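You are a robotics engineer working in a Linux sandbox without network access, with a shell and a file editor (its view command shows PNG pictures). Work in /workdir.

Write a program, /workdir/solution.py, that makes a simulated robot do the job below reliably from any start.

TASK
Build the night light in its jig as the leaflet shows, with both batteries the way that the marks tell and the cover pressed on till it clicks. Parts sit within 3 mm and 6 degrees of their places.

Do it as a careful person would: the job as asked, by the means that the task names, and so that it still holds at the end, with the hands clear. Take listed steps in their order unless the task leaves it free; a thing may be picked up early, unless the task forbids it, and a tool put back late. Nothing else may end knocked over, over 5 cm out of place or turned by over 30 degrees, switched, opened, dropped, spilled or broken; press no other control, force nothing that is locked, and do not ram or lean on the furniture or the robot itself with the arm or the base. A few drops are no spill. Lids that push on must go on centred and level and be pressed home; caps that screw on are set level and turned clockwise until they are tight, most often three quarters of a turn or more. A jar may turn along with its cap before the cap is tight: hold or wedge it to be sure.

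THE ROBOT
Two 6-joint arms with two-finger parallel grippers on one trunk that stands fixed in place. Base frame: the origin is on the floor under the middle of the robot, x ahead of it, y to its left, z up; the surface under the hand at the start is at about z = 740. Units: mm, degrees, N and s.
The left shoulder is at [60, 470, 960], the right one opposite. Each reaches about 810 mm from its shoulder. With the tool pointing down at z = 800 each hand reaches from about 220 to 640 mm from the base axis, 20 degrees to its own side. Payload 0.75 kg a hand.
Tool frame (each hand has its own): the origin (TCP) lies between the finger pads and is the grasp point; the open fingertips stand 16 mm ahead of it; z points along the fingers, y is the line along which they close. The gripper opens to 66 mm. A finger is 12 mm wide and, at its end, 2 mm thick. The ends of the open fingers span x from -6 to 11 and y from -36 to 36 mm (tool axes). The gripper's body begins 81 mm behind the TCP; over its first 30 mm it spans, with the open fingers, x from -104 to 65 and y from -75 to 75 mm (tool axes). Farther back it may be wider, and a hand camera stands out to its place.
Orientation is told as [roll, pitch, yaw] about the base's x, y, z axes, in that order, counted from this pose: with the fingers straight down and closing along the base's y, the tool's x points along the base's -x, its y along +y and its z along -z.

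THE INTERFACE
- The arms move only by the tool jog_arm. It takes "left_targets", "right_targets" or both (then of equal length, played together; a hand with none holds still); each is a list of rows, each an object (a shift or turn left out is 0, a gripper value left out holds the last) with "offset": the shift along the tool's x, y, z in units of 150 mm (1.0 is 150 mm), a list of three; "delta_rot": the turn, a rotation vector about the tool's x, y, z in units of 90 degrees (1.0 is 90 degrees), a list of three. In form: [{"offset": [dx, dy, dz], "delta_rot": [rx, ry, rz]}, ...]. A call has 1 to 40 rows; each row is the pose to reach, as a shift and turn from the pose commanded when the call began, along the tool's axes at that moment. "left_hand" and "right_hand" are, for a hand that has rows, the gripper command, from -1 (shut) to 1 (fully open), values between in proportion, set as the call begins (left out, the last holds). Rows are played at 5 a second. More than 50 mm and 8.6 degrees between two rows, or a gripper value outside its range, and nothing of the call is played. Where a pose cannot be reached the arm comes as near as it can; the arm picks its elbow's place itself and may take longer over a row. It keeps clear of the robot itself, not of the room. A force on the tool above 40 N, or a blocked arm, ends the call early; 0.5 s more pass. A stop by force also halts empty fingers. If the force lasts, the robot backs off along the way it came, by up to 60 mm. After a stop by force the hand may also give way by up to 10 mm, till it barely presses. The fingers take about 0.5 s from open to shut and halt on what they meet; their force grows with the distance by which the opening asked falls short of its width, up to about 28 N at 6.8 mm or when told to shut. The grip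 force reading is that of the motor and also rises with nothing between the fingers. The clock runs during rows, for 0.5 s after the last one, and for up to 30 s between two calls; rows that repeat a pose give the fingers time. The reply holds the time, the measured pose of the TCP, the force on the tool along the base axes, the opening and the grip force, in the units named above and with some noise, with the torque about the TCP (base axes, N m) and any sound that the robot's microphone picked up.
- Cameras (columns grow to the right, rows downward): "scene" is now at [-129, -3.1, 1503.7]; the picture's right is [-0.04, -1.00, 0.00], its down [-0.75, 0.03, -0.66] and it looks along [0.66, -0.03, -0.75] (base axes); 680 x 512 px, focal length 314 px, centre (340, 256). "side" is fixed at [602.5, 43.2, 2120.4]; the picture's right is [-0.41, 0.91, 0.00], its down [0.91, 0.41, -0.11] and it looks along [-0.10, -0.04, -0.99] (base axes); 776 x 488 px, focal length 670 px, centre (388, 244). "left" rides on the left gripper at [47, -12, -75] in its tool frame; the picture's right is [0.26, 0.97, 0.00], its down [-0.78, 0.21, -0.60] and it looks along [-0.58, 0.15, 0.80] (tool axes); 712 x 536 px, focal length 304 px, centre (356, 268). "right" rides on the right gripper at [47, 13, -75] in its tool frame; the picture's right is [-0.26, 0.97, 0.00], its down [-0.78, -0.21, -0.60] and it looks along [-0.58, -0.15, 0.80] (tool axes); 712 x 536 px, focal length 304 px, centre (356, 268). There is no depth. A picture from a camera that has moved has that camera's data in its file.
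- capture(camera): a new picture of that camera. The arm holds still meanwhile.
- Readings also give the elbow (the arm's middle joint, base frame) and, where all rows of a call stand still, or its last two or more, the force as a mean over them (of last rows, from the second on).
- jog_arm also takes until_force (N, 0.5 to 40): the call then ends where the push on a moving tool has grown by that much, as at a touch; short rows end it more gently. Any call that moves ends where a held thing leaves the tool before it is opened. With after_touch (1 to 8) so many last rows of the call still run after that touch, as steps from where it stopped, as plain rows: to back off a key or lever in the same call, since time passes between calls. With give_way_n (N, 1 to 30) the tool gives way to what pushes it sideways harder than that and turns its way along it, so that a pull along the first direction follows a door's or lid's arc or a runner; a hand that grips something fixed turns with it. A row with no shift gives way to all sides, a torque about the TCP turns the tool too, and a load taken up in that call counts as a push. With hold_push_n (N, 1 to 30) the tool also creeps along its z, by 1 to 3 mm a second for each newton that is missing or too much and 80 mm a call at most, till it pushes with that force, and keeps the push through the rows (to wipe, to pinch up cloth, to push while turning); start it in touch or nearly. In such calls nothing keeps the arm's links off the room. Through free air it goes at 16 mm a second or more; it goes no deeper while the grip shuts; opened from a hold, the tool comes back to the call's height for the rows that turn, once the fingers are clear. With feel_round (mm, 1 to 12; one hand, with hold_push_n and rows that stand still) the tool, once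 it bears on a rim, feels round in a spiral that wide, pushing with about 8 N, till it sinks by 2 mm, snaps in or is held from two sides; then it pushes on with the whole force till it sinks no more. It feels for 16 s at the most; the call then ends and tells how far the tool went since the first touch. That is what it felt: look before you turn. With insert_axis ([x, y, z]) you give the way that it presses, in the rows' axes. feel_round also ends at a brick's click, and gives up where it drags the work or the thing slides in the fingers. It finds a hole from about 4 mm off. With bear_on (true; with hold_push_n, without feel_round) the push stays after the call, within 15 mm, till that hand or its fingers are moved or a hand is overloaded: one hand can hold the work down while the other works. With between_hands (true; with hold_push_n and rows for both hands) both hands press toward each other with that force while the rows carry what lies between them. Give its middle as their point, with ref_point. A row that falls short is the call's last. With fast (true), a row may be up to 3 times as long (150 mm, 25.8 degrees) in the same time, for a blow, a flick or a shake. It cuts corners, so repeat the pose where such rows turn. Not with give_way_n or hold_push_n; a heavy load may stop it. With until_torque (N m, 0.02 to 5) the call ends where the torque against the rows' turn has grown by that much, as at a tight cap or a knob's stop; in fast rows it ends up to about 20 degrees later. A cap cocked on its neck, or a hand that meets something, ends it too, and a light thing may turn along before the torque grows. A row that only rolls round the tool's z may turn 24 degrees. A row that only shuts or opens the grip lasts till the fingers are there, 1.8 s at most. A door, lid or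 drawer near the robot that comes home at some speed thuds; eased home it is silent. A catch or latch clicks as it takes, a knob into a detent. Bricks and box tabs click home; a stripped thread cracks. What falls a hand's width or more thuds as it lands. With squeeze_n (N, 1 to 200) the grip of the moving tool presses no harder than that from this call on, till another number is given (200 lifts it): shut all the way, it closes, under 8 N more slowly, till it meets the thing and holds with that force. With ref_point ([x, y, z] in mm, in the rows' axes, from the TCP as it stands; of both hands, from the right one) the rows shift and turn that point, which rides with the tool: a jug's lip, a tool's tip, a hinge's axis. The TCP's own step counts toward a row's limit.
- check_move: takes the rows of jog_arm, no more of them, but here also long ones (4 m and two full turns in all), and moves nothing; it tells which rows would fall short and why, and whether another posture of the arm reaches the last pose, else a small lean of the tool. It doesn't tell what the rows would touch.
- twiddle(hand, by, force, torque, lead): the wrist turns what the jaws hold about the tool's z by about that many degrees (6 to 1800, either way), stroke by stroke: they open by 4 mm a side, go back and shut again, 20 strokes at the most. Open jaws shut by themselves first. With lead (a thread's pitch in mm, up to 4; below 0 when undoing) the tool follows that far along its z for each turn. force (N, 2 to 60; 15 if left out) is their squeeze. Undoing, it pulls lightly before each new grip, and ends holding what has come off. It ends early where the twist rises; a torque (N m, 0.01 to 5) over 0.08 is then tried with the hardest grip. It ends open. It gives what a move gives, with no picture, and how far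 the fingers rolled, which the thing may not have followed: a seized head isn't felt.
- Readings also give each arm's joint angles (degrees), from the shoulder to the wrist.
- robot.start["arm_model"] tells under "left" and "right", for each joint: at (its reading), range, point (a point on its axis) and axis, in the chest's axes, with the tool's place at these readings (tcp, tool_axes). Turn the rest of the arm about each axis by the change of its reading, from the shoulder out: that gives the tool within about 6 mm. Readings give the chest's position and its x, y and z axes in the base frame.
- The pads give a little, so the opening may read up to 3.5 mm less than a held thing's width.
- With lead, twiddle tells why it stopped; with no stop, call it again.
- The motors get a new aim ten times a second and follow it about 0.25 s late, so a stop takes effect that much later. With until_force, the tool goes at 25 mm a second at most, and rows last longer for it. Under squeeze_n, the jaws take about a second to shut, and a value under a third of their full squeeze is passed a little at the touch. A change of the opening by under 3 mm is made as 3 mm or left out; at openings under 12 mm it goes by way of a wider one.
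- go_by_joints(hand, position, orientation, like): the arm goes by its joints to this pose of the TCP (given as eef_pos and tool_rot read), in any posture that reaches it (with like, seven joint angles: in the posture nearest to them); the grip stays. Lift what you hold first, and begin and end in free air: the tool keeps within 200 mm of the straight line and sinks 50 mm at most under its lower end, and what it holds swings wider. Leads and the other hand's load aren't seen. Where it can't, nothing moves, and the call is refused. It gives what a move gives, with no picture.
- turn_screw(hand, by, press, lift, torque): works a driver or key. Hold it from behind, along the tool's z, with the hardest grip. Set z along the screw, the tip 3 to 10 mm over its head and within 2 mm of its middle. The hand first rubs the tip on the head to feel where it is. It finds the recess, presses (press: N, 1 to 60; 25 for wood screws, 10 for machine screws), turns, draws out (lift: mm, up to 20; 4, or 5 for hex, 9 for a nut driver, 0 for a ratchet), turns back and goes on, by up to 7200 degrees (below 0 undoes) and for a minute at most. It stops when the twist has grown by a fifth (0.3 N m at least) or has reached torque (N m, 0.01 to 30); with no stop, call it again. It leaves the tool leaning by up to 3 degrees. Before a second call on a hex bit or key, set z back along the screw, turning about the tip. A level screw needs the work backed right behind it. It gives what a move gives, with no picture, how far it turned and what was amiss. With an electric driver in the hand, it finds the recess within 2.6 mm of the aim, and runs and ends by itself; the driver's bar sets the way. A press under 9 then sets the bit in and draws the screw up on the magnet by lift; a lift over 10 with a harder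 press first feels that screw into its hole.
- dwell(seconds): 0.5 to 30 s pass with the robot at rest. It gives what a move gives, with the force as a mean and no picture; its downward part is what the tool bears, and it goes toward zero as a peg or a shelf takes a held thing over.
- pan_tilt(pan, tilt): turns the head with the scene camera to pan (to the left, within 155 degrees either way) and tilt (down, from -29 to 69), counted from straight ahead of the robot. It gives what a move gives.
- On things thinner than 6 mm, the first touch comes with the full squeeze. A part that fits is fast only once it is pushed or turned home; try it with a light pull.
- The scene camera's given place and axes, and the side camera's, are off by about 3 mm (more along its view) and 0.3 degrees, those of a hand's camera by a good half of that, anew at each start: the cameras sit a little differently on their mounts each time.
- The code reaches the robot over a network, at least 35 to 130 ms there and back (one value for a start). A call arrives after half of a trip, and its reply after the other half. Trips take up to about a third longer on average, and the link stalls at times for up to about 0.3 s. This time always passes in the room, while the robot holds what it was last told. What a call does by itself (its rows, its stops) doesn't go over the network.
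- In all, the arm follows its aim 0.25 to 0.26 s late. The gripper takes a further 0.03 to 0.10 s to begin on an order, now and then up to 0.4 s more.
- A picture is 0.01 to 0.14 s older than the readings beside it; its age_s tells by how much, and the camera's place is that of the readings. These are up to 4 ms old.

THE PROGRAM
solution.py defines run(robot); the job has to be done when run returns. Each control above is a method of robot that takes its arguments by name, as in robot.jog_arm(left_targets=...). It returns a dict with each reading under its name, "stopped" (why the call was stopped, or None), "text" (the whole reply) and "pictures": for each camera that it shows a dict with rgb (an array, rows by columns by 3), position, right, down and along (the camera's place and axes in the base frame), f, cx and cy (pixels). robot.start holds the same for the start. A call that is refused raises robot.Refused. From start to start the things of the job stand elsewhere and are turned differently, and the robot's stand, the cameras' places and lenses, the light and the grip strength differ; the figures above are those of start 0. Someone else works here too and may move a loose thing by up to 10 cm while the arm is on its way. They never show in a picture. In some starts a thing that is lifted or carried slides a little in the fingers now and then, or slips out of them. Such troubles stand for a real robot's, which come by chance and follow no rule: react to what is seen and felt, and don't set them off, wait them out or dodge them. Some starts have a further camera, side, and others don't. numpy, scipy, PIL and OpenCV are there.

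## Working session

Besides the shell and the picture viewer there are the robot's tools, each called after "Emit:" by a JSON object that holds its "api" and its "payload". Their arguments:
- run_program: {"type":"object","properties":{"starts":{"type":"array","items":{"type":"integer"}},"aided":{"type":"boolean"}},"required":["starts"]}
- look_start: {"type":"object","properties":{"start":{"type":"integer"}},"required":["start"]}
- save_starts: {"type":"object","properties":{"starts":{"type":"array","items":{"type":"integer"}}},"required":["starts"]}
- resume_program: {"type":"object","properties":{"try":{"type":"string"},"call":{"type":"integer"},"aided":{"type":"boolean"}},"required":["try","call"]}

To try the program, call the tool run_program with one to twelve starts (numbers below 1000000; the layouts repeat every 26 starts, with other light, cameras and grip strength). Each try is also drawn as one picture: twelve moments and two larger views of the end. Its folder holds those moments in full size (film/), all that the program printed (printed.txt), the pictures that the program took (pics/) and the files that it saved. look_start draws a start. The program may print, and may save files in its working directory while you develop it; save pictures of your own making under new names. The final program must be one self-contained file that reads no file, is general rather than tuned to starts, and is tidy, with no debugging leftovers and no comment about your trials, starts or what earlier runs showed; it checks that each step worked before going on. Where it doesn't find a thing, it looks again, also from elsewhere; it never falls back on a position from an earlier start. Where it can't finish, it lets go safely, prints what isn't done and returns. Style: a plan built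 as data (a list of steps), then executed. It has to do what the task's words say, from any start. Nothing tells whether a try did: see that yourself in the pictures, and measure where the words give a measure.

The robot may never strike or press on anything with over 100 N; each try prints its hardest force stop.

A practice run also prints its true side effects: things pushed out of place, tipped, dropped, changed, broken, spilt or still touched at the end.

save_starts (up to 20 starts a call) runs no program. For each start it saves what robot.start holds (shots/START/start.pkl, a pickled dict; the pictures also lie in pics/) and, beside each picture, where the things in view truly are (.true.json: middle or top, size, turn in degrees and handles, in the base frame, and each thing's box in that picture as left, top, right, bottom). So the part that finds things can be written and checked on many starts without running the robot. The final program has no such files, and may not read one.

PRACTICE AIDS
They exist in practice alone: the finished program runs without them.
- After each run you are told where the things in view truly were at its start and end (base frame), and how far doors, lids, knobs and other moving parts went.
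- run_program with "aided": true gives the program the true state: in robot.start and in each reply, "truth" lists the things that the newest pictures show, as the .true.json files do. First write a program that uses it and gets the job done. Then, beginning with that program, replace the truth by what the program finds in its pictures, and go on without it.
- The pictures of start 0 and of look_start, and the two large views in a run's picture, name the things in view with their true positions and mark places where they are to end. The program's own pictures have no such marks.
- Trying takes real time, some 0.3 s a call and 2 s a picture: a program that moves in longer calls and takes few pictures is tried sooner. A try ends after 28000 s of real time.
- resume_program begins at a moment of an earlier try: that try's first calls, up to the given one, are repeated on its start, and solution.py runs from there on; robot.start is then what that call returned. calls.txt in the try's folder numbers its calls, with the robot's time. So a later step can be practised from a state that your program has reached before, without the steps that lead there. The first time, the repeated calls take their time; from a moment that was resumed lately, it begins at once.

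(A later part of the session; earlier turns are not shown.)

```bash
cd /workdir && cat src/e_belief.py src/f_eyes.py
```

```text
# ---------------------------------------------------------------- what is where

JOINT_ERRORS = spread(0.6, 0.7, 1.2, 2.0, 2.0, 4.0)
HAND_PLAY = spread(0.5, 0.5, 0.5, 0.2, 0.2, 0.2)
MOUNT_ERROR = spread(1.5, 1.5, 3.0, 0.2, 0.2, 0.2)
MODEL_ERROR = spread(0.1, 0.1, 0.15, 0.15, 0.1, 0.08)


class Belief:
    """A Kalman filter over a tree of frames, with six numbers to each.

    "left" is that arm, with the errors of its joint readings; "left hand" is the true tool, which has some
    play of its own; "left camera" rides on it. A thing hangs on the base frame or on the hand that holds it.
    """

    def __init__(self, arms):
        self.local, self.parent, self.slot, self.doubt = {}, {}, {}, np.zeros((0, 0))
        self.joints = {side: arms[side].joints for side in SIDES}
        for side in SIDES:
            self.put(side, np.zeros(6), JOINT_ERRORS)
            self.put(f"{side} hand", np.eye(4), HAND_PLAY, side)

    def put(self, name, local, doubt, parent=None):
        if name not in self.slot:
            self.slot[name] = slice(len(self.doubt), len(self.doubt) + 6)
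            self.doubt = np.pad(self.doubt, (0, 6))
        self.local[name], self.parent[name], slot = local, parent, self.slot[name]
        self.doubt[slot] = self.doubt[:, slot] = 0
        self.doubt[slot, slot] = doubt

    def forget(self, name):
        self.local.pop(name, None)

    def hang(self, name, parent, doubt):
        """Lets a thing ride on another frame from now on, where it is."""
        slopes, local = self.slopes(parent, name), self.relative(parent, name)
        shared, slot = slopes @ self.doubt, self.slot[name]
        own = shared @ slopes.T
        self.doubt[slot], self.doubt[:, slot] = shared, shared.T
        self.doubt[slot, slot] = own + doubt
        self.local[name], self.parent[name] = local, parent

    def loosen(self, name, doubt):
        self.doubt[self.slot[name], self.slot[name]] += doubt

    def follow(self, side, joints):
        """Takes new joint readings; the farther the hand went, the less its former play tells."""
        way, angle = apart(tool_at(side, self.joints[side]), tool_at(side, joints))
        kept, hand = np.exp(-way / 120 - angle / 30 - 0.003), f"{side} hand"
        self.joints[side], self.local[hand] = joints, from_twist(kept * to_twist(self.local[hand]))
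        self.doubt[self.slot[hand]] *= kept
        self.doubt[:, self.slot[hand]] *= kept
        self.loosen(hand, (1 - kept ** 2) * HAND_PLAY)

    def pose(self, name):
        if name is None:
            return np.eye(4)
        if name in SIDES:
            return tool_at(name, self.joints[name] + self.local[name])
        return self.pose(self.parent[name]) @ self.local[name]

    def relative(self, viewer, name):
        return inv(self.pose(viewer)) @ self.pose(name)

    def slopes(self, viewer, name):
        """How the pose of a thing, as seen from the viewer, depends on all the numbers."""
        pose, slopes = self.pose(name), np.zeros((6, len(self.doubt)))
        for node, sign in ((name, 1), (viewer, -1)):
            while node is not None:
                slopes[:, self.slot[node]] += sign * (
                    joint_slopes(node, self.joints[node] + self.local[node], pose) if node in SIDES
                    else adjoint(inv(pose) @ self.pose(node)))
                node = self.parent[node]
        return slopes

    def relative_doubt(self, viewer, name):
        slopes = self.slopes(viewer, name)
        return slopes @ self.doubt @ slopes.T

    def tell(self, viewer, name, pose, deviations):
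        """Takes in a pose that is known without a picture."""
        self.learn(viewer, name, SimpleNamespace(pose=pose, knowledge=np.linalg.inv(spread(*deviations)), pull=np.zeros(6)))

    def learn(self, viewer, name, fit):
        """Takes in what a fit has measured."""
        blunt = np.linalg.inv(np.eye(6) + fit.knowledge @ MODEL_ERROR)
        knowledge, pull = blunt @ fit.knowledge, blunt @ fit.pull
        start, change = dict(self.local), np.zeros(len(self.doubt))
        for _ in range(3):
            slopes = self.slopes(viewer, name)
            shared = self.doubt @ slopes.T
            gain = shared @ np.linalg.inv(np.eye(6) + knowledge @ slopes @ shared)
            error = to_twist(inv(self.relative(viewer, name)) @ fit.pose) + slopes @ change
            change = gain @ (knowledge @ error + pull)
            for node, local in start.items():
                step = change[self.slot[node]]
                self.local[node] = local + step if node in SIDES else local @ from_twist(step)
        self.doubt = self.doubt - gain @ knowledge @ shared.T
        self.doubt = (self.doubt + self.doubt.T) / 2


# ---------------------------------------------------------------- looking

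FIXED = spread(9, 9, 0.7, 0.15, 0.15, 3)
IN_RACK = spread(1, 0.6, 0.4, 4, 0.4, 0.6)
IN_HAND = spread(1.5, 0.6, 1.5, 1.5, 3, 1.5)
NUDGED = spread(0.1, 0.1, 0.1, 0.2, 0.2, 0.1)
SLID = spread(6, 2, 6, 3, 10, 3)


def loose_doubt(name):
    return spread(8, 8, 5, 0.1 if name in BATTERIES else 4, 10 if name in BATTERIES else 4, 9)


class Eyes:
    """Takes pictures and keeps the belief in step with them."""

    def __init__(self, arms, belief, kinds):
        self.arms, self.belief, self.kinds = arms, belief, kinds
        self.whites, self.mounts = {}, {}

    def known(self):
        return [name for name in self.kinds if name in self.belief.local]

    def in_hand(self, name):
        return self.belief.parent[name] in ("left hand", "right hand")

    def update(self):
        for side in SIDES:
            self.belief.follow(side, self.arms[side].joints)

    def capture(self, side):
        view = View(self.arms.robot.capture(camera=side)["pictures"][side], self.whites.get(side))
        self.whites[side], arm = view.white, self.arms[side]
        if side not in self.mounts:
            self.mounts[side] = inv(tool_at(side, arm.joints)) @ view.pose
            self.belief.put(f"{side} camera", self.mounts[side], MOUNT_ERROR, f"{side} hand")
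        arm.joints = sharpen(side, arm.joints, view.pose @ inv(self.mounts[side]))
        self.update()
        return view

    def scene(self, camera, side=None, without=()):
        """All that is known, as shapes and poses in the frame of a camera at that pose."""
        shapes = [(ROOM, np.eye(4))]
        shapes += [(self.kinds[name].solids, self.belief.pose(name)) for name in self.known() if name not in without]
        for owner in SIDES:
            if f"{owner} hand" not in without:
                fingers = finger_solids(round(2 * self.arms[owner].gap) / 2)
                shapes.append((fingers + GRIPPER_BODY * (owner != side), self.belief.pose(f"{owner} hand")))
        return [(solids, inv(camera) @ pose) for solids, pose in shapes]

    def fit(self, view, side, name, extra=0):
        camera = f"{side} camera"
        solids = self.kinds[name].solids if name in self.kinds else finger_solids(round(2 * self.arms[side].gap) / 2)
        return Fit(view, solids, self.belief.relative(camera, name),
                   self.belief.relative_doubt(camera, name) + MODEL_ERROR + extra,
                   self.scene(self.belief.pose(camera), side, (name,)))

    def track(self, view, side, name):
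        """Refines a thing's pose. True if it was seen, False if it is missing, None if it is out of sight."""
        camera = f"{side} camera"
        if np.linalg.norm(self.belief.relative(camera, name)[:3, 3]) > 420:
            return None
        movable = name in self.kinds and name not in FIXTURES
        if movable:
            self.belief.loosen(name, NUDGED)
        fit = self.fit(view, side, name)
        if movable and fit.expected >= 12 and (fit.share < 0.7 or fit.surprise > 4):
            wider = loose_doubt(name) if self.belief.parent[name] is None else SLID
            second = self.fit(view, side, name, wider)
            if second.share > max(0.55, fit.share + 0.1 * (fit.surprise <= 4) - 0.05 * (fit.surprise > 4)):
                self.belief.loosen(name, wider)
                fit = second
        if fit.expected < 12:
            return None
        if fit.share < 0.5 or fit.surprise > 6:
            return False
        self.belief.learn(camera, name, fit)
        if movable and self.belief.parent[name] is None:
            self.ground(name)
        return True

    def ground(self, name):
        """Takes in that a loose thing lies flat, where all the ground round it is of one height."""
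        pose, corners = self.belief.pose(name), self.kinds[name].hull[0].corners
        (length, width, _), bottom = corners.max(0) + 5, corners[:, 2].min()
        eye = pose[:3, 3] + 3000 * Z
        rays = unit(apply(pose, grid(np.linspace(-length, length, 15), np.linspace(-width, width, 5), bottom)) - eye)
        others = [(self.kinds[other].hull, self.belief.pose(other)) for other in self.known()
                  if other != name and not self.in_hand(other)]
        heights = eye[2] + cast(others + [(ROOM, np.eye(4))], eye, rays)[0] * rays[:, 2]
        flat = placed(*pose[:2, 3], heights.mean() - bottom, heading(pose))
        if np.ptp(heights) < 1.5 and max(apart(pose, flat)) < 9:
            self.belief.tell(None, name, flat, (99, 99, 0.4, 0.4, 0.4, 99))

    def sample(self, view, side, name, points):
        """Tones at points of a thing; not a number where they are out of the picture or hidden by something else."""
        camera = self.belief.pose(f"{side} camera")
        seen = apply(inv(camera) @ self.belief.pose(name), points)
        depth = cast(self.scene(camera, side, (name,)), np.zeros(3), unit(seen))[0]
        visible = view.inside(view.project(seen)) & (depth > np.linalg.norm(seen, axis=1) - 12)
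        return np.where(visible[:, None], tone(view.colours(view.project(seen))), np.nan)

    def whiter_end(self, view, side, name):
        """Above zero if a battery's white cap is at the end where the belief has it, below if at the other."""
        eye = self.belief.relative(name, f"{side} camera")[:3, 3]
        across = unit(np.cross(X, eye))
        merits = []
        for places in ((12, 15, 18, 21), (-28, -31, -34, -37)):
            axis = grid(places, (0,), 0)
            cap, flanks = (self.sample(view, side, name, np.vstack([axis + offset * across for offset in offsets]))
                           for offsets in ((-4, -2, 0, 2, 4), (-10, 10)))
            cap, flanks = cap[~np.isnan(cap[:, 0])], flanks[~np.isnan(flanks[:, 0])]
            if len(cap) < 6 or len(flanks) < 2:
                return 0.0
            light, *hues = np.median(cap, 0)
            merits.append(light - flanks[:, 0].mean() - 5 * max(np.linalg.norm(hues) - 0.02, 0))
        return merits[0] - merits[1]

    def turn_over(self, name):
        """Swaps the ends of a battery in the belief; its green part stays where it is."""
        self.belief.put(name, self.belief.local[name] @ placed(-16, 0, 0, 180), spread(2, 2, 2, 0.1, 3, 3),
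                        self.belief.parent[name])

    def redness(self, view, side, x):
        """How red the chassis is where a mark at x would be."""
        spots = np.vstack([grid(x + np.arange(-4, 4.1), y + np.arange(-4, 4.1), 18) for y in (-MARK_SIDE, MARK_SIDE)])
        reds = np.sort(np.nan_to_num(self.sample(view, side, "jig", spots)[:, 1]))
        return reds[-12:].mean()

    def look(self, side, *names):
        """Takes a picture and tracks the fixtures and these things; tells which of them it saw."""
        self.view = self.capture(side)
        return {name: self.track(self.view, side, name) for name in dict.fromkeys(FIXTURES + names)
                if name in self.belief.local}

    def hidden(self, view, camera, side, name):
        """The pixels that show the robot or another thing which could be taken for this one."""
        width, height = view.size
        pixels = np.stack(np.meshgrid(np.arange(2, width, 4), np.arange(2, height, 4)), -1).astype(float)
        scene = self.scene(camera, side, (name,) if name in FIXTURES else (name, "tray"))[1:]
        depth = cast(scene, np.zeros(3), view.rays(pixels).reshape(-1, 3))[0].reshape(pixels.shape[:2])
        return cv2.resize(np.isfinite(depth).astype(np.uint8), (width, height), interpolation=cv2.INTER_NEAREST) > 0

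    def survey(self, names):
        """Finds things roughly with the head camera; gives those that it could not find."""
        view = View(self.arms.robot.capture(camera="scene")["pictures"]["scene"])
        self.update()
        missing = []
        for name in names:
            places = hunt(view, view.pose, self.kinds[name], self.hidden(view, view.pose, None, name))
            if not places:
                missing.append(name)
                continue
            self.belief.put(name, places[0][1], FIXED if name in FIXTURES else loose_doubt(name))
            if name == "rack":
                self.sort_panes(view)
        return missing

    def sort_panes(self, view):
        """Tells by their colours which pane stands in which slot of the rack."""
        slots = [self.belief.pose("rack") @ slot for slot in RACK_SLOTS]

        def misfit(name, slot):
            pane = self.kinds[name].solids[0]
            points = grid((-30, -15, 15, 30), (0,), 0) + (0.72 * pane.corners[:, 2].max() - 6) * Z
            tones = tone(view.colours(view.project(apply(inv(view.pose) @ slot, points))))
            return np.minimum(mismatch(tones, pane.paint), 20).sum()

        order = min(permutations(PANES), key=lambda names: sum(map(misfit, names, slots)))
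        for name, slot in zip(order, RACK_SLOTS):
            self.belief.put(name, slot, IN_RACK, "rack")

    def search(self, view, side, name):
        """Looks for a loose thing all over a hand camera's picture."""
        camera = self.belief.pose(f"{side} camera")
        former, best = self.belief.local.get(name), None
        for _, place in hunt(view, camera, self.kinds[name], self.hidden(view, camera, side, name)):
            self.belief.put(name, place, loose_doubt(name))
            fit = self.fit(view, side, name)
            if fit.share > 0.6 and fit.count > 12 and (best is None or fit.count > best[0].count):
                best = fit, place
        if best is None:
            self.belief.local[name] = former
            return False
        self.belief.put(name, best[1], loose_doubt(name))
        self.belief.learn(f"{side} camera", name, best[0])
        return True
```

```bash
cd /workdir && cat src/g_planner.py src/h_hands.py src/i_builder.py
```

```text
# ---------------------------------------------------------------- planning

LEANS = np.arange(-72, 73, 6)
BERTH, TIGHT = 18.0, -0.5
LIFTS = sorted(product([(0, 0)] + list(product((7, 14, 24), (0, 1))), repeat=2),
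               key=lambda pair: sum(angle * (1 + 0.3 * fold) for angle, fold in pair))
REST_PLACES = [(x, y, yaw) for x in (340, 400) for y in range(-180, 181, 60) for yaw in range(-90, 90, 30)]
RELAY_COST = 5.0
FREE_SIGHT = unit(np.array([-0.27, 0.0, 1.0]))


@dataclass
class Carry:
    """One pick and put: the tool's pose on the part, the fingers' gap before and in the hold, and the stances."""
    cost: float
    side: str
    grip: np.ndarray
    opening: float
    width: float
    pick: np.ndarray
    put: np.ndarray
    rest: np.ndarray = None


def grips_of(kind):
    """Tool poses in the part's frame, with their openings, widths and costs. The fingertips' lowest corner is at the hold."""
    grips = []
    for (along, height, yaw, width, cost), lean, flip in product(kind.holds, LEANS, (0, 180)):
        pose = placed(along, 0, 0, yaw) @ swing(1, lean) @ frame(axes=TOOL_DOWN) @ swing(2, flip) @ frame((-3, 0, -12))
        pose = raised(pose, height - apply(pose, [(-2, 0, 16), (8, 0, 16)])[:, 2].min())
        cost += (lean / 45) ** 2 + max(-pose[2, 0], 0) * 2.5
        grips += [(pose, width + margin, width, cost + extra) for margin, extra in kind.margins]
    return [np.array(column) for column in zip(*grips)]


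def release_gap(width):
    return np.clip(width + 7, 13, 66)


class Planner:
    """Chooses grips, viewpoints and routes. Postures here are true ones: readings plus their errors."""

    def __init__(self, eyes):
        self.eyes, self.arms, self.belief, self.kinds = eyes, eyes.arms, eyes.belief, eyes.kinds
        self.grips = {name: grips_of(kind) for name, kind in self.kinds.items() if kind.holds}
        self.gripper = gripper_points()
        self.skins = {name: skin(self.kinds[name].hull, 8) for name in self.grips}

    def posture(self, side):
        return self.arms[side].joints + self.belief.local[side]

    def strain(self, side, postures):
        return strain(postures - self.belief.local[side])

    def held(self, side):
        return next((name for name in self.eyes.known() if self.belief.parent[name] == f"{side} hand"), None)

    def obstacles(self, without=()):
        names = [name for name in self.eyes.known()
                 if name not in without and name not in (self.held("left"), self.held("right"))]
        return [(ROOM, np.eye(4))] + [(self.kinds[name].hull, self.belief.pose(name)) for name in names]

    def arm_as_obstacle(self, side, posture=None):
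        frames, part = links(side, self.posture(side) if posture is None else posture), self.held(side)
        shapes = [(finger_solids(round(self.arms[side].gap)) + GRIPPER_BODY, frames[6]),
                  ([box(0, 0, 80, 90, -30, FOREARM + 40, "finger")], frames[2])]
        return shapes + ([(self.kinds[part].hull, frames[6] @ self.belief.local[part])] if part else [])

    def clearance(self, side, postures, gap, obstacles, load=None, far=30.0):
        """The least room that the arm, and the points of a load on it, have in each posture, up to far."""
        points, shifts, radii = self.gripper
        if load is not None:
            points, shifts, radii = np.vstack([points, load]), np.vstack([shifts, 0 * load]), np.r_[radii, 0 * load[:, 0]]
        points = points + np.reshape(gap, (-1, 1, 1)) * shifts
        frames = links(side, np.atleast_2d(postures))
        forearm = np.linspace(frames[2][:, :3, 3], frames[3][:, :3, 3], 9, axis=1)
        hand = points @ np.swapaxes(frames[6][:, :3, :3], 1, 2) + frames[6][:, None, :3, 3]
        room = np.full(len(hand), float(far))
        for points, radii in ((hand, radii), (forearm, np.full(9, 48.0))):
            (xs, ys, zs), reach = np.moveaxis(points, -1, 0).copy(), radii.max() + far
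            for solids, pose in obstacles:
                corners = apply(pose, np.vstack([solid.corners for solid in solids]))
                low, high = corners.min(0) - reach, corners.max(0) + reach
                rows, columns = np.nonzero((zs < high[2]) & (zs > low[2]) & (xs < high[0]) & (xs > low[0])
                                           & (ys < high[1]) & (ys > low[1]))
                if len(rows):
                    local = apply(inv(pose), points[rows, columns])
                    np.minimum.at(room, rows, np.min([solid.clearance(local) for solid in solids], 0) - radii[columns])
        return room

    def route(self, side, goal, gap):
        """Postures from here to the goal that keep clear of everything, or None."""
        start, part = self.posture(side), self.held(side)
        load = apply(self.belief.local[part], self.skins[part]) if part else None
        obstacles = self.obstacles() + self.arm_as_obstacle(OTHER[side])
        ends = self.clearance(side, [start, goal], gap, obstacles, load)
        if ends[1] < 0:
            return None
        for lifts in LIFTS:
            tops = [end + angle * np.array([0, -1 - 0.6 * fold, 1.3 * fold, 0, 0.3 * fold, 0])
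                    for end, (angle, fold) in zip((start, goal), lifts)]
            stops = [start, *tops, goal]
            way = np.vstack([between(side, a, b, 24) for a, b in zip(stops, stops[1:]) if np.any(a != b)] or [[goal]])
            tools = tool_at(side, np.vstack([start, way]))
            gone = np.cumsum([sum(apart(a, b) * np.array([1, 2])) for a, b in zip(tools, tools[1:])])
            wanted = np.minimum(BERTH, np.minimum(ends[0] + 0.15 * gone, ends[1] + 0.15 * (gone[-1] - gone)) - 2)
            if np.all(self.clearance(side, way, gap, obstacles, load) >= wanted):
                return way
        return None

    def crowding(self, side, tools, rise, gaps, obstacles):
        """The cost of coming down by rise onto each of these tool poses."""
        room = np.full(len(tools), 60.0)
        for lift in np.unique(np.linspace(0, rise, 3)):
            free = room >= TIGHT
            if free.any():
                postures = joints_for(side, raised(tools[free], lift))
                room[free] = np.minimum(room[free], self.clearance(side, postures, gaps[free], obstacles, far=3))
        return np.where(room < TIGHT, np.inf, np.maximum(3 - room, 0) ** 2 / 2)

    def options(self, side, name, pose, stances, grips):
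        """For each stance and grip of a part at a pose: the tool's pose, and its cost apart from crowding."""
        turns, costs = stances
        tools = pose @ turns[:, None] @ grips
        strains = [self.strain(side, joints_for(side, raised(tools, rise))) for rise in (0, self.kinds[name].headroom)]
        return tools, costs[:, None] + np.maximum(*strains)

    def cheapest(self, side, name, legs, grip_costs, limit=np.inf):
        """The best grip and a stance for each leg; a leg is (tools, costs, gaps, obstacles).

        Crowding is slow to reckon and so is added only where it may change the choice.
        """
        checked = [np.zeros(costs.shape, bool) for _, costs, _, _ in legs]
        while True:
            totals = grip_costs + sum(costs.min(0) for _, costs, _, _ in legs)
            grips = np.argsort(totals)[:40]
            grips = grips[totals[grips] < limit]
            if not len(grips):
                return None
            stances = [np.argmin(costs[:, grips], 0) for _, costs, _, _ in legs]
            waiting = [~done[stance, grips] for done, stance in zip(checked, stances)]
            if not any(wait[0] for wait in waiting):
                return totals[grips[0]], grips[0], [stance[0] for stance in stances]
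            for (tools, costs, gaps, obstacles), done, stance, wait in zip(legs, checked, stances, waiting):
                chosen = stance[wait], grips[wait]
                costs[chosen] += self.crowding(side, tools[chosen], self.kinds[name].headroom, gaps[chosen[1]], obstacles)
                done[chosen] = True

    def carry(self, name, source, target, limit=np.inf):
        """The best way for one hand to take a part from one pose to another."""
        kind, (grips, openings, widths, costs), others = self.kinds[name], self.grips[name], self.obstacles((name,))
        best = None
        for side in SIDES:
            legs = [(*self.options(side, name, source, kind.picks, grips), openings,
                     others + [(kind.hull, source)]),
                    (*self.options(side, name, target, kind.puts, grips), release_gap(widths), others)]
            found = self.cheapest(side, name, legs, costs, best.cost if best else limit)
            if found:
                cost, grip, (pick, put) = found
                best = Carry(cost, side, grips[grip], openings[grip], widths[grip], kind.picks[0][pick], kind.puts[0][put])
        return best

    def rests(self, name):
        """Poses on free parts of the table, near the robot."""
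        kind, others = self.kinds[name], self.obstacles((name,))[1:]
        for (x, y, yaw), end in product(REST_PLACES, (0,) if kind.two_ended else (0, 180)):
            rest = placed(x, y, TABLE_TOP - kind.hull[0].corners[:, 2].min(), yaw + end)
            points = apply(rest, self.skins[name])
            if points[:, 0].min() > 280 and all(solid.clearance(apply(inv(pose), points)).min() > 30
                                                for solids, pose in others for solid in solids):
                yield rest

    def first_carry(self, name, source, target):
        """The carry to make now: to the target, or to a place on the table from which that goes better."""
        best = self.carry(name, source, target)
        limit = (best.cost if best else np.inf) - RELAY_COST
        if name in PANES or limit < 3:
            return best
        kind, (grips, openings, widths, costs), others = self.kinds[name], self.grips[name], self.obstacles((name,))
        ends = {}
        for side, (pose, turns, gaps) in product(SIDES, ((source, kind.picks, openings),
                                                         (target, kind.puts, release_gap(widths)))):
            tools, strains = self.options(side, name, pose, turns, grips)
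            usable = np.isfinite(strains.min(0))
            strains, tools = strains.min(0), tools[strains.argmin(0), np.arange(len(grips))]
            strains[usable] += np.minimum(self.crowding(side, tools[usable], 0, gaps[usable], others), 30)
            ends.setdefault(side, []).append(costs + strains)
        hopes = []
        for rest in self.rests(name):
            here = {side: self.strain(side, joints_for(side, rest @ grips)) for side in SIDES}
            hopes.append((sum(min(np.min(ends[side][leg] + here[side]) for side in SIDES) for leg in (0, 1)), rest))
        for hope, rest in sorted(hopes, key=lambda pair: pair[0])[:8]:
            first = self.carry(name, source, rest, limit) if hope < limit else None
            second = first and self.carry(name, rest, target, limit - first.cost)
            if second:
                best, first.rest, limit = first, rest, first.cost + second.cost - 1
        return best

    def stance(self, side, name, width, target):
        """How to turn the part that the hand holds against its target, so that the arm gets there best."""
        grips, puts = inv(self.belief.local[name])[None], self.kinds[name].puts
        leg = (*self.options(side, name, target, puts, grips), release_gap(np.array([width])), self.obstacles())
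        found = self.cheapest(side, name, [leg], np.zeros(1))
        return puts[0][found[2][0]] if found else None

    def viewpoint(self, side, point, towards, distance, obstacles):
        """A posture whose camera looks at a point from about this distance, about in this direction."""
        mount = self.belief.local[f"{side} camera"][:3, 3]
        azimuth, lean, twist, farther = np.array(list(product(
            range(0, 360, 30), range(0, 81, 16), range(0, 360, 20), (1, 1.2, 1.5, 1.9)))).T
        tools = swing(2, azimuth) @ swing(1, lean) @ swing(2, twist) @ frame(axes=TOOL_DOWN)
        sights = tools[:, :3, :3] @ FREE_SIGHT
        tools[:, :3, 3] = point - distance * farther[:, None] * sights - tools[:, :3, :3] @ mount
        postures = joints_for(side, tools)
        costs = 12 * np.sum((sights - unit(towards)) ** 2, 1) + 6 * (farther - 1) + self.strain(side, postures)
        costs += np.abs(postures - self.posture(side)).max(1) / 60
        best = [index for index in np.argsort(costs)[:600] if np.isfinite(costs[index])]
        for first in range(0, len(best), 40):
            batch = postures[best[first:first + 40]]
            clear = self.clearance(side, batch, 66, obstacles) > BERTH + 6
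            if clear.any():
                return batch[np.argmax(clear)]
        return None


# ---------------------------------------------------------------- moving

SUBSETS = np.array(list(product((False, True), repeat=6)))
STEP_ERROR = np.array([0.02, 0.02, 0.03, 0.13, 0.11, 0.13])
LOOSELY = np.array([1.5, 1.5, 1.5, 1.5, 1.5, 1.5])


class Hands:
    """Moves the hands, and what they hold, to poses in the belief."""

    def __init__(self, planner):
        self.planner, self.eyes, self.arms, self.belief = planner, planner.eyes, planner.arms, planner.belief

    def posture_for(self, side, node, pose):
        """The true posture that brings a frame which rides on the arm to a pose."""
        return joints_for(side, pose @ self.belief.relative(node, side))

    def travel(self, side, posture):
        """Goes through free air, and sends the other arm away if that is in the way."""
        way = self.planner.route(side, posture, self.arms[side].gap)
        if way is None and not self.parked(OTHER[side]):
            self.park(OTHER[side])
            way = self.planner.route(side, posture, self.arms[side].gap)
        if way is None:
            raise Trouble(f"the {side} arm has no free way")
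        self.arms.follow(side, way - self.belief.local[side])
        self.eyes.update()

    def parked(self, side):
        return np.abs(self.arms[side].joints - PARKED).max() < 8

    def park(self, side):
        if not self.parked(side):
            way = self.planner.route(side, PARKED, self.arms[side].gap)
            if way is None:
                self.rise(side, 50)
                way = self.planner.route(side, PARKED, self.arms[side].gap)
            if way is None:
                raise Trouble(f"the {side} arm has no free way back")
            self.arms.follow(side, way - self.belief.local[side])
            self.eyes.update()

    def slide(self, side, node, goal, pace=8.0):
        """Moves a frame along a straight line."""
        start = self.belief.pose(node)
        twist = to_twist(inv(start) @ goal)
        shares = np.linspace(0, 1, int(np.abs(twist * [1, 1, 1, 3, 3, 3]).max() / pace) + 2)[1:]
        postures = self.posture_for(side, node, np.array([start @ from_twist(share * twist) for share in shares]))
        self.arms.follow(side, postures - self.belief.local[side])
        self.eyes.update()

    def rise(self, side, height, pace=8.0):
        self.slide(side, side, raised(self.belief.pose(side), height), pace)

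    def error(self, node, goal):
        return to_twist(inv(self.belief.pose(node)) @ goal)

    def correction(self, side, node, goal, tolerance):
        """The change of the joints that promises the least error; a joint that moves adds an error of its own."""
        slopes = joint_slopes(side, self.planner.posture(side), self.belief.pose(node)) / tolerance[:, None]
        error, arm = self.error(node, goal) / tolerance, self.arms[side]
        best = np.inf, None
        for subset in SUBSETS:
            used = slopes * subset
            change = np.linalg.solve(used.T @ used + np.diag(0.003 * np.sum(slopes ** 2, 0)) * 0.05, used.T @ error)
            doubt = STEP_ERROR + 0.03 * np.abs(change) + 0.1 * FRICTION * (change * arm.drag < 0)
            cost = np.sum((error - used @ change) ** 2) + np.sum((used * doubt) ** 2)
            best = min(best, (cost, change * subset), key=lambda pair: pair[0])
        return best[1]

    def settle(self, side, node, goal, tolerance, rounds=6):
        """Brings a frame within a tolerance of a pose, by the arm's readings; tells whether it got there."""
        for _ in range(rounds):
            change = self.correction(side, node, goal, tolerance)
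            if np.all(np.abs(self.error(node, goal)) < tolerance) or not change.any():
                break
            self.arms.nudge(side, change)
            self.eyes.update()
        return np.all(np.abs(self.error(node, goal)) < tolerance)

    def lower(self, side, node, goal, tolerance, patience=3, step=2.5):
        """Lowers a frame onto a pose in small steps, ever more firmly where it is held up; gives the height left."""
        arm, stalls = self.arms[side], 0
        bias = arm.bias
        while stalls < patience and self.height(node, goal) > 0.2:
            before = self.height(node, goal)
            self.arms.nudge(side, self.correction(side, node, raised(goal, max(before - step, -1.5)), tolerance))
            self.eyes.update()
            stalls = stalls + 1 if before - self.height(node, goal) < 0.5 else 0
        arm.bias = bias
        return self.height(node, goal)

    def height(self, node, goal):
        return self.belief.pose(node)[2, 3] - goal[2, 3]

    def watch(self, side, point, towards, distance, avoid=()):
        """Takes a hand's camera to where it looks at a point; tells whether there is such a place."""
        posture = self.planner.viewpoint(side, point, towards, distance, self.planner.obstacles() + list(avoid))
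        if posture is not None:
            self.travel(side, posture)
        return posture is not None


# ---------------------------------------------------------------- the job

GRASP_TOLERANCE = np.array([1.0, 0.8, 0.8, 2, 2, 1.5])


class Builder:
    def __init__(self, robot):
        self.arms = Arms(robot)
        self.kinds, self.belief = make_kinds(), Belief(self.arms)
        self.eyes = Eyes(self.arms, self.belief, self.kinds)
        self.planner = Planner(self.eyes)
        self.hands = Hands(self.planner)
        self.plus_ends, self.seats = {}, {}

    def clear_view(self):
        for side in sorted(SIDES, key=lambda side: -SIDES[side] * tool_at(side, self.arms[side].joints)[1, 3]):
            self.arms.go(side, PARKED)
        self.arms.take(self.arms.robot.pan_tilt(pan=0, tilt=49))

    def survey(self):
        missing = self.eyes.survey(FIXTURES + ("leaflet", "cover", "light bar") + BATTERIES)
        if missing:
            raise Trouble(f"not found: {missing}")
        poses = sorted((self.belief.pose(name) for name in BATTERIES), key=lambda pose: -pose[1, 3])
        for name, pose in zip(BATTERIES, poses):
            self.belief.put(name, pose, loose_doubt(name))

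    def calibrate(self, side):
        for gap in (44, 66):
            self.arms.grip(side, gap)
            self.eyes.track(self.eyes.capture(side), side, f"{side} hand")
        for towards, distance in (((0.5, -0.6 * SIDES[side], -1), 260), ((0.7, -0.2 * SIDES[side], -0.9), 200)):
            self.hands.watch(side, apply(self.belief.pose("jig"), 18 * Z), np.array(towards), distance)
            self.eyes.look(side)
        for bay in BAYS:
            reds = [self.eyes.redness(self.eyes.view, side, bay + end * MARK_REACH) for end in (-1, 1)]
            print("   reds", reds)
            if abs(reds[1] - reds[0]) > 0.05:
                self.plus_ends[bay] = np.sign(reds[1] - reds[0])
        self.hands.park(side)

    def locate(self, name):
        point = self.belief.pose(name)[:3, 3]
        side = "left" if point[1] > 0 else "right"
        self.hands.watch(side, point, unit((point - SHOULDER * [1, SIDES[side], 1]) * [1, 1, 0]) * 0.3 - Z, 180)
        if not self.eyes.look(side, name)[name]:
            raise Trouble(f"the {name} is not where it was")
        if name in BATTERIES:
            whiter = self.eyes.whiter_end(self.eyes.view, side, name)
            print("   whiter", whiter)
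            if whiter < 0:
                self.eyes.turn_over(name)
                self.eyes.track(self.eyes.view, side, name)

    def pick(self, name, carry):
        side, hand, kind = carry.side, f"{carry.side} hand", self.kinds[name]

        def grasp(rise=0.0):
            return raised(self.belief.pose(name) @ carry.pick @ carry.grip, rise)

        self.arms.grip(side, carry.opening)
        self.hands.travel(side, self.hands.posture_for(side, hand, grasp(kind.headroom)))
        for rise in (kind.headroom - 6, kind.headroom - 12):
            if not self.eyes.look(side, name)[name]:
                raise Trouble(f"the {name} is not where it was")
            self.hands.settle(side, hand, grasp(rise), GRASP_TOLERANCE * [1, 1, 3, 1, 1, 1], 3)
        self.hands.slide(side, hand, grasp(3))
        self.eyes.look(side, name)
        self.hands.settle(side, hand, grasp(), GRASP_TOLERANCE, 3)
        self.arms.grip(side, 0)
        self.eyes.update()
        print("   gap", self.arms[side].gap)
        if not carry.width - 5 < self.arms[side].gap < carry.width + 4:
            raise Trouble(f"the fingers missed the {name}")
        self.belief.hang(name, hand, IN_HAND)
        self.hands.rise(side, kind.headroom)
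        if not self.eyes.look(side, name)[name]:
            raise Trouble(f"the {name} is not in the hand")

    def release(self, side, name, width, parent):
        self.arms.grip(side, release_gap(width))
        self.eyes.update()
        self.belief.hang(name, parent, IN_HAND)
        self.hands.rise(side, self.kinds[name].headroom)

    def lay_down(self, name, carry):
        side, kind = carry.side, self.kinds[name]
        goal = carry.rest @ self.planner.stance(side, name, carry.width, carry.rest)
        self.hands.travel(side, self.hands.posture_for(side, name, raised(goal, kind.headroom)))
        self.hands.slide(side, name, raised(goal, 5))
        self.hands.lower(side, name, raised(goal, -1), LOOSELY, 2)
        self.release(side, name, carry.width, None)

    def insert(self, name, carry, base, seat):
        side, other, kind = carry.side, OTHER[carry.side], self.kinds[name]
        stance = self.planner.stance(side, name, carry.width, self.belief.pose(base) @ seat)
        tolerance = np.array(kind.tolerance)

        def goal(rise=0.0):
            return raised(self.belief.pose(base) @ seat @ stance, rise)

        def look():
            for viewer in (side, other):
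                self.eyes.look(viewer, base, name)
            print("   error", self.hands.error(name, goal()))

        self.hands.travel(side, self.hands.posture_for(side, name, goal(kind.headroom)))
        avoid = [shape for rise in (0, kind.headroom)
                 for shape in self.planner.arm_as_obstacle(side, self.hands.posture_for(side, name, goal(rise)))]
        self.arms.grip(other, 66)
        self.hands.watch(other, goal(kind.entry)[:3, 3], np.array([0.35, SIDES[side], -0.75]), 200, avoid)
        look()
        self.hands.slide(side, name, goal(kind.entry + 9))
        for rise in (6, 4, 2.5):
            self.hands.settle(side, name, goal(kind.entry + rise), tolerance, 4)
            look()
        left = self.hands.lower(side, name, goal(), tolerance)
        print("   lowered to", left)
        look()
        self.release(side, name, carry.width, base)
        look()

    def seat(self, name, base, seat):
        if name in BATTERIES:
            seat = seat @ swing(2, 0 if self.plus_ends[seat[0, 3]] > 0 else 180)
        while True:
            self.locate(name)
            carry = self.planner.first_carry(name, self.belief.pose(name), self.belief.pose(base) @ seat)
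            self.pick(name, carry)
            if carry.rest is None:
                return self.insert(name, carry, base, seat)
            self.lay_down(name, carry)


PLAN = [("clear_view",), ("survey",), ("calibrate", "left"), ("calibrate", "right")]
PLAN += [("seat", name, "jig", placed(bay, 0, 25)) for name, bay in zip(BATTERIES, BAYS)]
PLAN += [("seat", "light bar", "jig", placed(0, 0, 33)), ("seat", "cover", "jig", placed(0, 0, 12))]
PLAN += [("seat", name, "cover", placed(0, y, 42.4 - TAB_DEPTH)) for name, y in zip(PANES, (-12, 0, 12))]


def run(robot):
    builder = Builder(robot)
    for action, *details in PLAN:
        getattr(builder, action)(*details)
```

```bash
cd /workdir && cat dev.py dev_extra.py build.py ov.py plot.py an_n.py an_t.py; tail -25 solution.py; ls runs runs/011*
```

```text
import pickle,time,copy,traceback,os
np.set_printoptions(precision=2,suppress=True,linewidth=220)
G=dict(n=0,looks=[],truth=None,calls=[],b=None,pic=0)
class Spy:
    def __init__(s,r): s.r=r;s.start=r.start;s.Refused=r.Refused
    def __getattr__(s,k):
        f=getattr(s.r,k)
        def g(**kw):
            o=f(**kw);G['n']+=1
            if o.get('truth'): G['truth']=o['truth']
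            if k=='capture': G['picture']=o['pictures'][kw['camera']];G['pic']+=1
            else:
                head=o['text'].split('t: ')[0].strip().replace('\n',' ')
                G['calls'].append((G['n'],k,{a:b for a,b in kw.items() if 'targets' not in a},{a:b for a,b in o.items() if a!='pictures'}))
                if o.get('stopped') or 'ound' in o['text'] or 'short' in o['text'] or DEV.get('text'): print('   #%d'%G['n'],k,o.get('stopped'),'|',head[:250],'|',[l for l in o['text'].split('\n') if 'ound' in l])
            return o
        return g
def snap(b):
    return dict(belief=copy.deepcopy(b.belief),arms=copy.deepcopy(b.arms.arms),whites=dict(b.eyes.whites),mounts=dict(b.eyes.mounts))
def true_of(name,pose):
    best=None
    for t in G['truth'] or []:
        if t['name'].split()[-1]==name.split()[-1] and ('pane' not in name or t['name']==name) or (name=='jig' and 'chassis' in t['name']):
            c=apply(pose,[0,0,{'cover':21.2,'light bar':3.5,'meadow pane':30,'mountain pane':49,'sun pane':68,'jig':24}.get(name,0)]);d=c-t['centre']
            if best is None or np.linalg.norm(d)<np.linalg.norm(best[0]): best=d,(heading(pose)-t['yaw']+90)%180-90
    return '' if best is None else 'vs truth %s %.1f'%(np.round(best[0],1),best[1])
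def wrap(cls,name,after=None,before=None):
    f=getattr(cls,name)
    def g(self,*a,**k):
        x=before(self,*a,**k) if before else None
        r=f(self,*a,**k)
        if after: after(self,r,x,*a,**k)
        return r
    setattr(cls,name,g)
def on_capture(s,view,x,side):
    G['looks'].append(dict(n=G['n'],side=side,pic=G['picture'],before=snap(G['b']),truth=G['truth'],tracked=[]))
    print(' look %d (#%d) %s'%(len(G['looks'])-1,G['n'],side))
def on_track(s,r,x,view,side,name,*a,**k):
    if r is None: return
    f=G['fit'];G['looks'][-1]['tracked'].append(name);G['looks'][-1]['after']=snap(G['b'])
    if name in FIXTURES and r and not DEV.get('all'): return
    print('    %s %s share %.2f of %.0f surprise %.1f moved %s'%(name,r,f.share,f.expected,f.surprise,np.round(to_twist(inv(x)@s.belief.relative(side+' camera',name)),1)),true_of(name,s.belief.pose(name)) if name in s.kinds else '')
def on_survey(s,r,x,names,*a):
    G['looks'].append(dict(n=G['n'],side='scene',pic=G['picture'],before=x,after=snap(G['b']),truth=G['truth'],tracked=list(names)))
    print(' look %d survey missing'%(len(G['looks'])-1),r)
    for n in names:
        if n in s.belief.local: P=s.belief.pose(n);print('    ',n,np.round(P[:3,3]),round(heading(P)),true_of(n,P))
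def on_nudge(s,r,x,side,change,**k):
    G.setdefault('nudges',[]).append((G['n'],side,x,change,s[side].joints.copy(),joints_for(side,s[side].aim)))
    if DEV.get('nudge'): print('      nudge',change,'->',s[side].joints-x)
wrap(Eyes,'capture',on_capture)
wrap(Eyes,'fit',lambda s,r,*a,**k:G.update(fit=r))
wrap(Eyes,'track',on_track,lambda s,view,side,name,*a,**k:s.belief.relative(side+' camera',name))
wrap(Eyes,'survey',on_survey,lambda *a:snap(G['b']))
wrap(Arms,'nudge',on_nudge,lambda s,side,*a,**k:s[side].joints.copy())
wrap(Hands,'settle',lambda s,r,x,side,node,goal,*a,**k:print('   settle',node,r,'in',G['n']-x,'err',s.error(node,goal)),lambda *a,**k:G['n'])
wrap(Hands,'travel',lambda s,r,x,side,posture:print('   travel #%d'%G['n'],side,np.round(s.belief.pose(side)[:3,3]),'q',np.round(posture),'short',posture-s.planner.posture(side)))
def tell(c):
    if c is None: return 'NONE'
    g=c.grip;tip=apply(g,[3,0,16])
    return '%s w%.0f/%.0f cost %.1f along %.0f z %.0f lean %.0f cam %s roll %.0f/%.0f %s'%(c.side,c.width,c.opening,c.cost,tip[0],tip[2],np.degrees(np.arctan2(g[0,2]+g[1,2],-g[2,2])),'up' if g[2,0]>=0 else 'down',np.degrees(np.arcsin(c.pick[2,1])),np.degrees(np.arcsin(c.put[2,1])),'' if c.rest is None else 'REST %s %.0f'%(c.rest[:2,3],heading(c.rest)))
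wrap(Planner,'first_carry',lambda s,r,x,name,*a:print('   plan',name,tell(r),'(%.0f s)'%(time.time()-x)),lambda *a:time.time())
_init=Builder.__init__
def init(s,robot): G['b']=s;_init(s,robot)
Builder.__init__=init
_Trouble_init=Trouble.__init__
def trouble(s,*a): print('   TROUBLE #%d'%G['n'],*a);_Trouble_init(s,*a)
Trouble.__init__=trouble
if os.path.exists('/workdir/dev_extra.py'): exec(open('/workdir/dev_extra.py').read())
_run=run
def run(robot):
    t0=time.time()
    try: _run(Spy(robot))
    except Exception: print(traceback.format_exc())
    finally:
        b=G['b']
        for side in SIDES: print(side,'offsets',b.belief.local[side],'mount',to_twist(inv(b.eyes.mounts[side])@b.belief.local[side+' camera']) if side in b.eyes.mounts else '')
        print('calls',G['n'],'pictures',G['pic'],'real %.0f cpu %.0f'%(time.time()-t0,time.process_time()))
        for l in G['looks']:
            l['pic']=dict(l['pic']);l['pic']['rgb']=cv2.imencode('.png',l['pic']['rgb'])[1]
            for k in('before','after'):
                if k in l: l[k]=dict(l[k],belief=l[k]['belief'].__dict__,arms={a:v.__dict__ for a,v in l[k]['arms'].items()})
        pickle.dump({k:G.get(k) for k in('looks','calls','nudges')},open('log.pkl','wb'))
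if DEV.get('until'): del PLAN[DEV['until']:]
for _n in ('seat','pick','insert','lay_down','release','press','locate'):
    if hasattr(Builder,_n): wrap(Builder,_n,None,lambda s,*a,_n=_n,**k:print('==' if _n in('seat','press') else ' -',_n,a[0] if a else '','#%d'%G['n']))
import sys,glob
s=''.join(open(f).read() for f in sorted(glob.glob('/workdir/src/*.py')))
open('/workdir/core.py','w').write(s)
if len(sys.argv)>1:
    if sys.argv[1]!='final': s+='\n\nDEV=dict(%s)\n'%','.join(sys.argv[2:])+open('/workdir/dev.py').read()
    open('/workdir/solution.py','w').write(s)
"""python ov.py run look... : overlays"""
import pickle,sys,glob,os
from core import *
from mont import mont
np.set_printoptions(precision=2,suppress=True,linewidth=200)
class Fake: pass
def load(run): return pickle.load(open(glob.glob(f'/workdir/runs/{run}*/log.pkl')[0] if not os.path.exists(f'/workdir/runs/{run}') else f'/workdir/runs/{run}/log.pkl','rb'))
KINDS=make_kinds()
def restore(l,key='before'):
    st=l.get(key) or l['before']
    import copy;st=copy.deepcopy(st)
    arms=Arms.__new__(Arms);arms.arms={}
    for s,d in st['arms'].items(): a=Arm.__new__(Arm);a.__dict__=d;arms.arms[s]=a
    b=Belief.__new__(Belief);b.__dict__=st['belief']
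    e=Eyes(arms,b,KINDS);e.whites=st['whites'];e.mounts=st['mounts']
    pic=dict(l['pic']);pic['rgb']=cv2.imdecode(pic['rgb'],1)
    return e,View(pic,st['whites'].get(l['side'])),pic
def draw(e,view,pic,side,names=None,scale=2,crop=None,size=None,lines=True):
    cam=view.pose if side=='scene' else e.belief.pose(side+' camera')
    im=cv2.resize(np.ascontiguousarray(pic['rgb'][:,:,::-1]),None,fx=scale,fy=scale,interpolation=cv2.INTER_CUBIC)
    for n in (names or e.known()+([side+' hand'] if side!='scene' else []))*lines:
        solids=e.kinds[n].solids if n in e.kinds else finger_solids(round(2*e.arms[side].gap)/2)
        if n=='leaflet': solids=[Solid(solids[0].corners[:4],solids[0].corners[4:],'led')]
        pts,pix,nor,paints,w=view.trace(solids,inv(cam)@e.belief.pose(n),e.scene(cam,side,(n,)),3)
        for p in pix: cv2.circle(im,tuple(np.round(((p+.5)*scale-.5)*8).astype(int)),7,(255,0,255) if n in FIXTURES else (0,0,255),-1,cv2.LINE_AA,3)
    if crop is not None:
        c=view.project(apply(inv(cam),crop))*scale;c=np.clip(c,np.array(size)/2,np.array(im.shape[1::-1])-np.array(size)/2)
        im=cv2.getRectSubPix(im,size,(float(round(c[0])),float(round(c[1]))))
    return im if side=='scene' else np.ascontiguousarray(im[::-1,::-1])
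if __name__=='__main__':
    opts=dict(a.split('=') for a in sys.argv[1:] if '=' in a);ims=[]
    for a in [a for a in sys.argv[1:] if '=' not in a]:
        if not a.isdigit(): L=load(a)['looks'];run=a;continue
        l=L[int(a)];e,view,pic=restore(l,opts.get('key','after'))
        at=opts.get('at');at=l['tracked'][-1] if at=='last' else at and next(n for n in e.known() if at in n)
        im=draw(e,view,pic,l['side'],None,float(opts.get('scale',1)),at and apply(e.belief.pose(at),[0,0,float(opts.get('z',0))]),tuple(map(int,opts.get('size','600x450').split('x'))),opts.get('lines','1')=='1')
        cv2.putText(im,run.split('start')[-1]+':'+a+l['side'][0],(5,20),0,0.6,(255,0,0),2);ims.append(im)
    mont(ims,'v/m.png',int(opts.get('cols',2)))
import cv2,numpy as np
from mont import mont
COL=[(200,0,0),(0,0,220),(0,150,0),(0,140,220),(160,0,160),(100,100,100)]
def panel(series,title='',size=(480,320),line=False):
    W,H=size;im=np.full((H,W,3),255,np.uint8)
    xs=np.concatenate([s[0] for s in series]);ys=np.concatenate([s[1] for s in series])
    x0,x1,y0,y1=xs.min(),xs.max()+1e-9,ys.min(),ys.max()+1e-9
    P=lambda x,y:(int(40+(x-x0)/(x1-x0)*(W-50)),int(H-20-(y-y0)/(y1-y0)*(H-45)))
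    def ticks(a,b):
        st=10**np.floor(np.log10((b-a)/3));st*=[1,2,5][int(np.searchsorted([7,15],(b-a)/st))];return np.arange(np.ceil(a/st)*st,b,st)
    for t in ticks(x0,x1): cv2.line(im,P(t,y0),P(t,y1),(225,)*3);cv2.putText(im,'%g'%round(t,3),(P(t,y0)[0]-10,H-5),0,0.4,(0,0,0))
    for t in ticks(y0,y1): cv2.line(im,P(x0,t),P(x1,t),(225,)*3);cv2.putText(im,'%g'%round(t,3),(0,P(x0,t)[1]+4),0,0.4,(0,0,0))
    for (x,y),c in zip(series,COL*5):
        for i in range(len(x)):
            cv2.circle(im,P(x[i],y[i]),2,c,-1)
            if line and i: cv2.line(im,P(x[i-1],y[i-1]),P(x[i],y[i]),c,1,cv2.LINE_AA)
    cv2.putText(im,title,(40,15),0,0.45,(0,0,0));return im
from ov import *
for run in sys.argv[1].split(','):
    L=load(run);C={c[0]:c for c in L['calls']}
    print(run,set(k for c in L['calls'] for k in c[3] if 'left' not in k and 'right' not in k))
    for n,side,q0,ch,q1,cmd in L['nudges']:
        if int(sys.argv[2])<=n<=int(sys.argv[3]):
            o=C[n][3];print(n,side[0],'ask',ch,'got',q1-q0,'lag',q1-cmd,'F',np.round(o[side+'_ft_force']),o['text'].split('t: ')[0][:60].strip())
from ov import *
R=[]
for run in sys.argv[1].split(','):
    L=load(run);C={c[0]:c for c in L['calls']}
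    print([(c[0],c[3]['heard']) for c in L['calls'] if c[3].get('heard')])
    for n,side,q0,ch,q1,cmd in L['nudges']:
        o=C[n][3];T=tool_at(side,q1);J=joint_slopes(side,q1,frame(T[:3,3]))
        F=np.array(o.get(side+'_mean force',o[side+'_ft_force']));M=np.array(o[side+'_torque'])
        tau=J[:3].T@F*57.3/1000+J[3:].T@M
        R.append(np.r_[q1-cmd-sag(side,q1),tau,q1,T[2,[0,1,2]]])
R=np.array(R);np.save('/tmp/R.npy',R)
import matplotlib;matplotlib.use('Agg');import matplotlib.pyplot as plt
f,ax=plt.subplots(2,3,figsize=(15,8))
for j,a in enumerate(ax.flat):
    a.plot(R[:,j],R[:,6+j],'.');k=np.polyfit(R[:,j],R[:,6+j],1);a.set_title('j%d k=%.2f Nm/deg, zero at %.2f, rms %.2f deg'%(j,k[0],-k[1]/k[0],np.std(R[:,6+j]-np.polyval(k,R[:,j]))/abs(k[0])));a.grid()
plt.savefig('v/m.png',dpi=80)

def run(robot):
    builder = Builder(robot)
    for action, *details in PLAN:
        getattr(builder, action)(*details)
import pickle
def run(robot):
    A=Arms(robot);log=[]
    for s in SIDES: A.go(s,PARKED)
    s='left';q=np.array([42,52,55,20,45,60.]);A.go(s,q-[2,3,0,0,0,0]);A.go(s,q)
    cmd=joints_for(s,A[s].aim)
    def go(tag,c,mode):
        if mode=='jog': A.jog(s,tool_at(s,np.array([c])))
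        else:
            aim=tool_at(s,c);ang=Rotation.from_matrix(aim[:3,:3]@TOOL_DOWN).as_euler('xyz',degrees=True)
            A.take(robot.go_by_joints(hand=s,position=aim[:3,3].tolist(),orientation=ang.tolist(),like=np.insert(c,2,0).tolist()));A[s].aim=aim
        log.append((tag,c.copy(),A[s].joints.copy(),dict((k,v) for k,v in A.reply.items() if k!='pictures')))
    for i in range(6): go('still',cmd,'jog')
    for j,st,n in ((0,0.06,16),(1,0.15,18),(2,0.12,18),(3,0.12,14),(4,0.12,14),(5,0.12,14)):
        for sg in (1,-1):
            for i in range(n): cmd[j]+=sg*st;go('jog%d'%j,cmd,'jog')
    for j,st,n in ((2,0.12,18),(4,0.12,14)):
        for sg in (1,-1):
            for i in range(n): cmd[j]+=sg*st;go('go%d'%j,cmd,'go')
    pickle.dump(log,open('log.pkl','wb'))
runs:
003_start0
004_start3
005_start23
006_start0
006_start9
007_start0
007_start6
008_start0
008_start6
009_start11
009_start3
010_start0
010_start10
011_start0

runs/011_start0:
calls.txt
film
film.png
log.pkl
pics
printed.txt
solution.py
```

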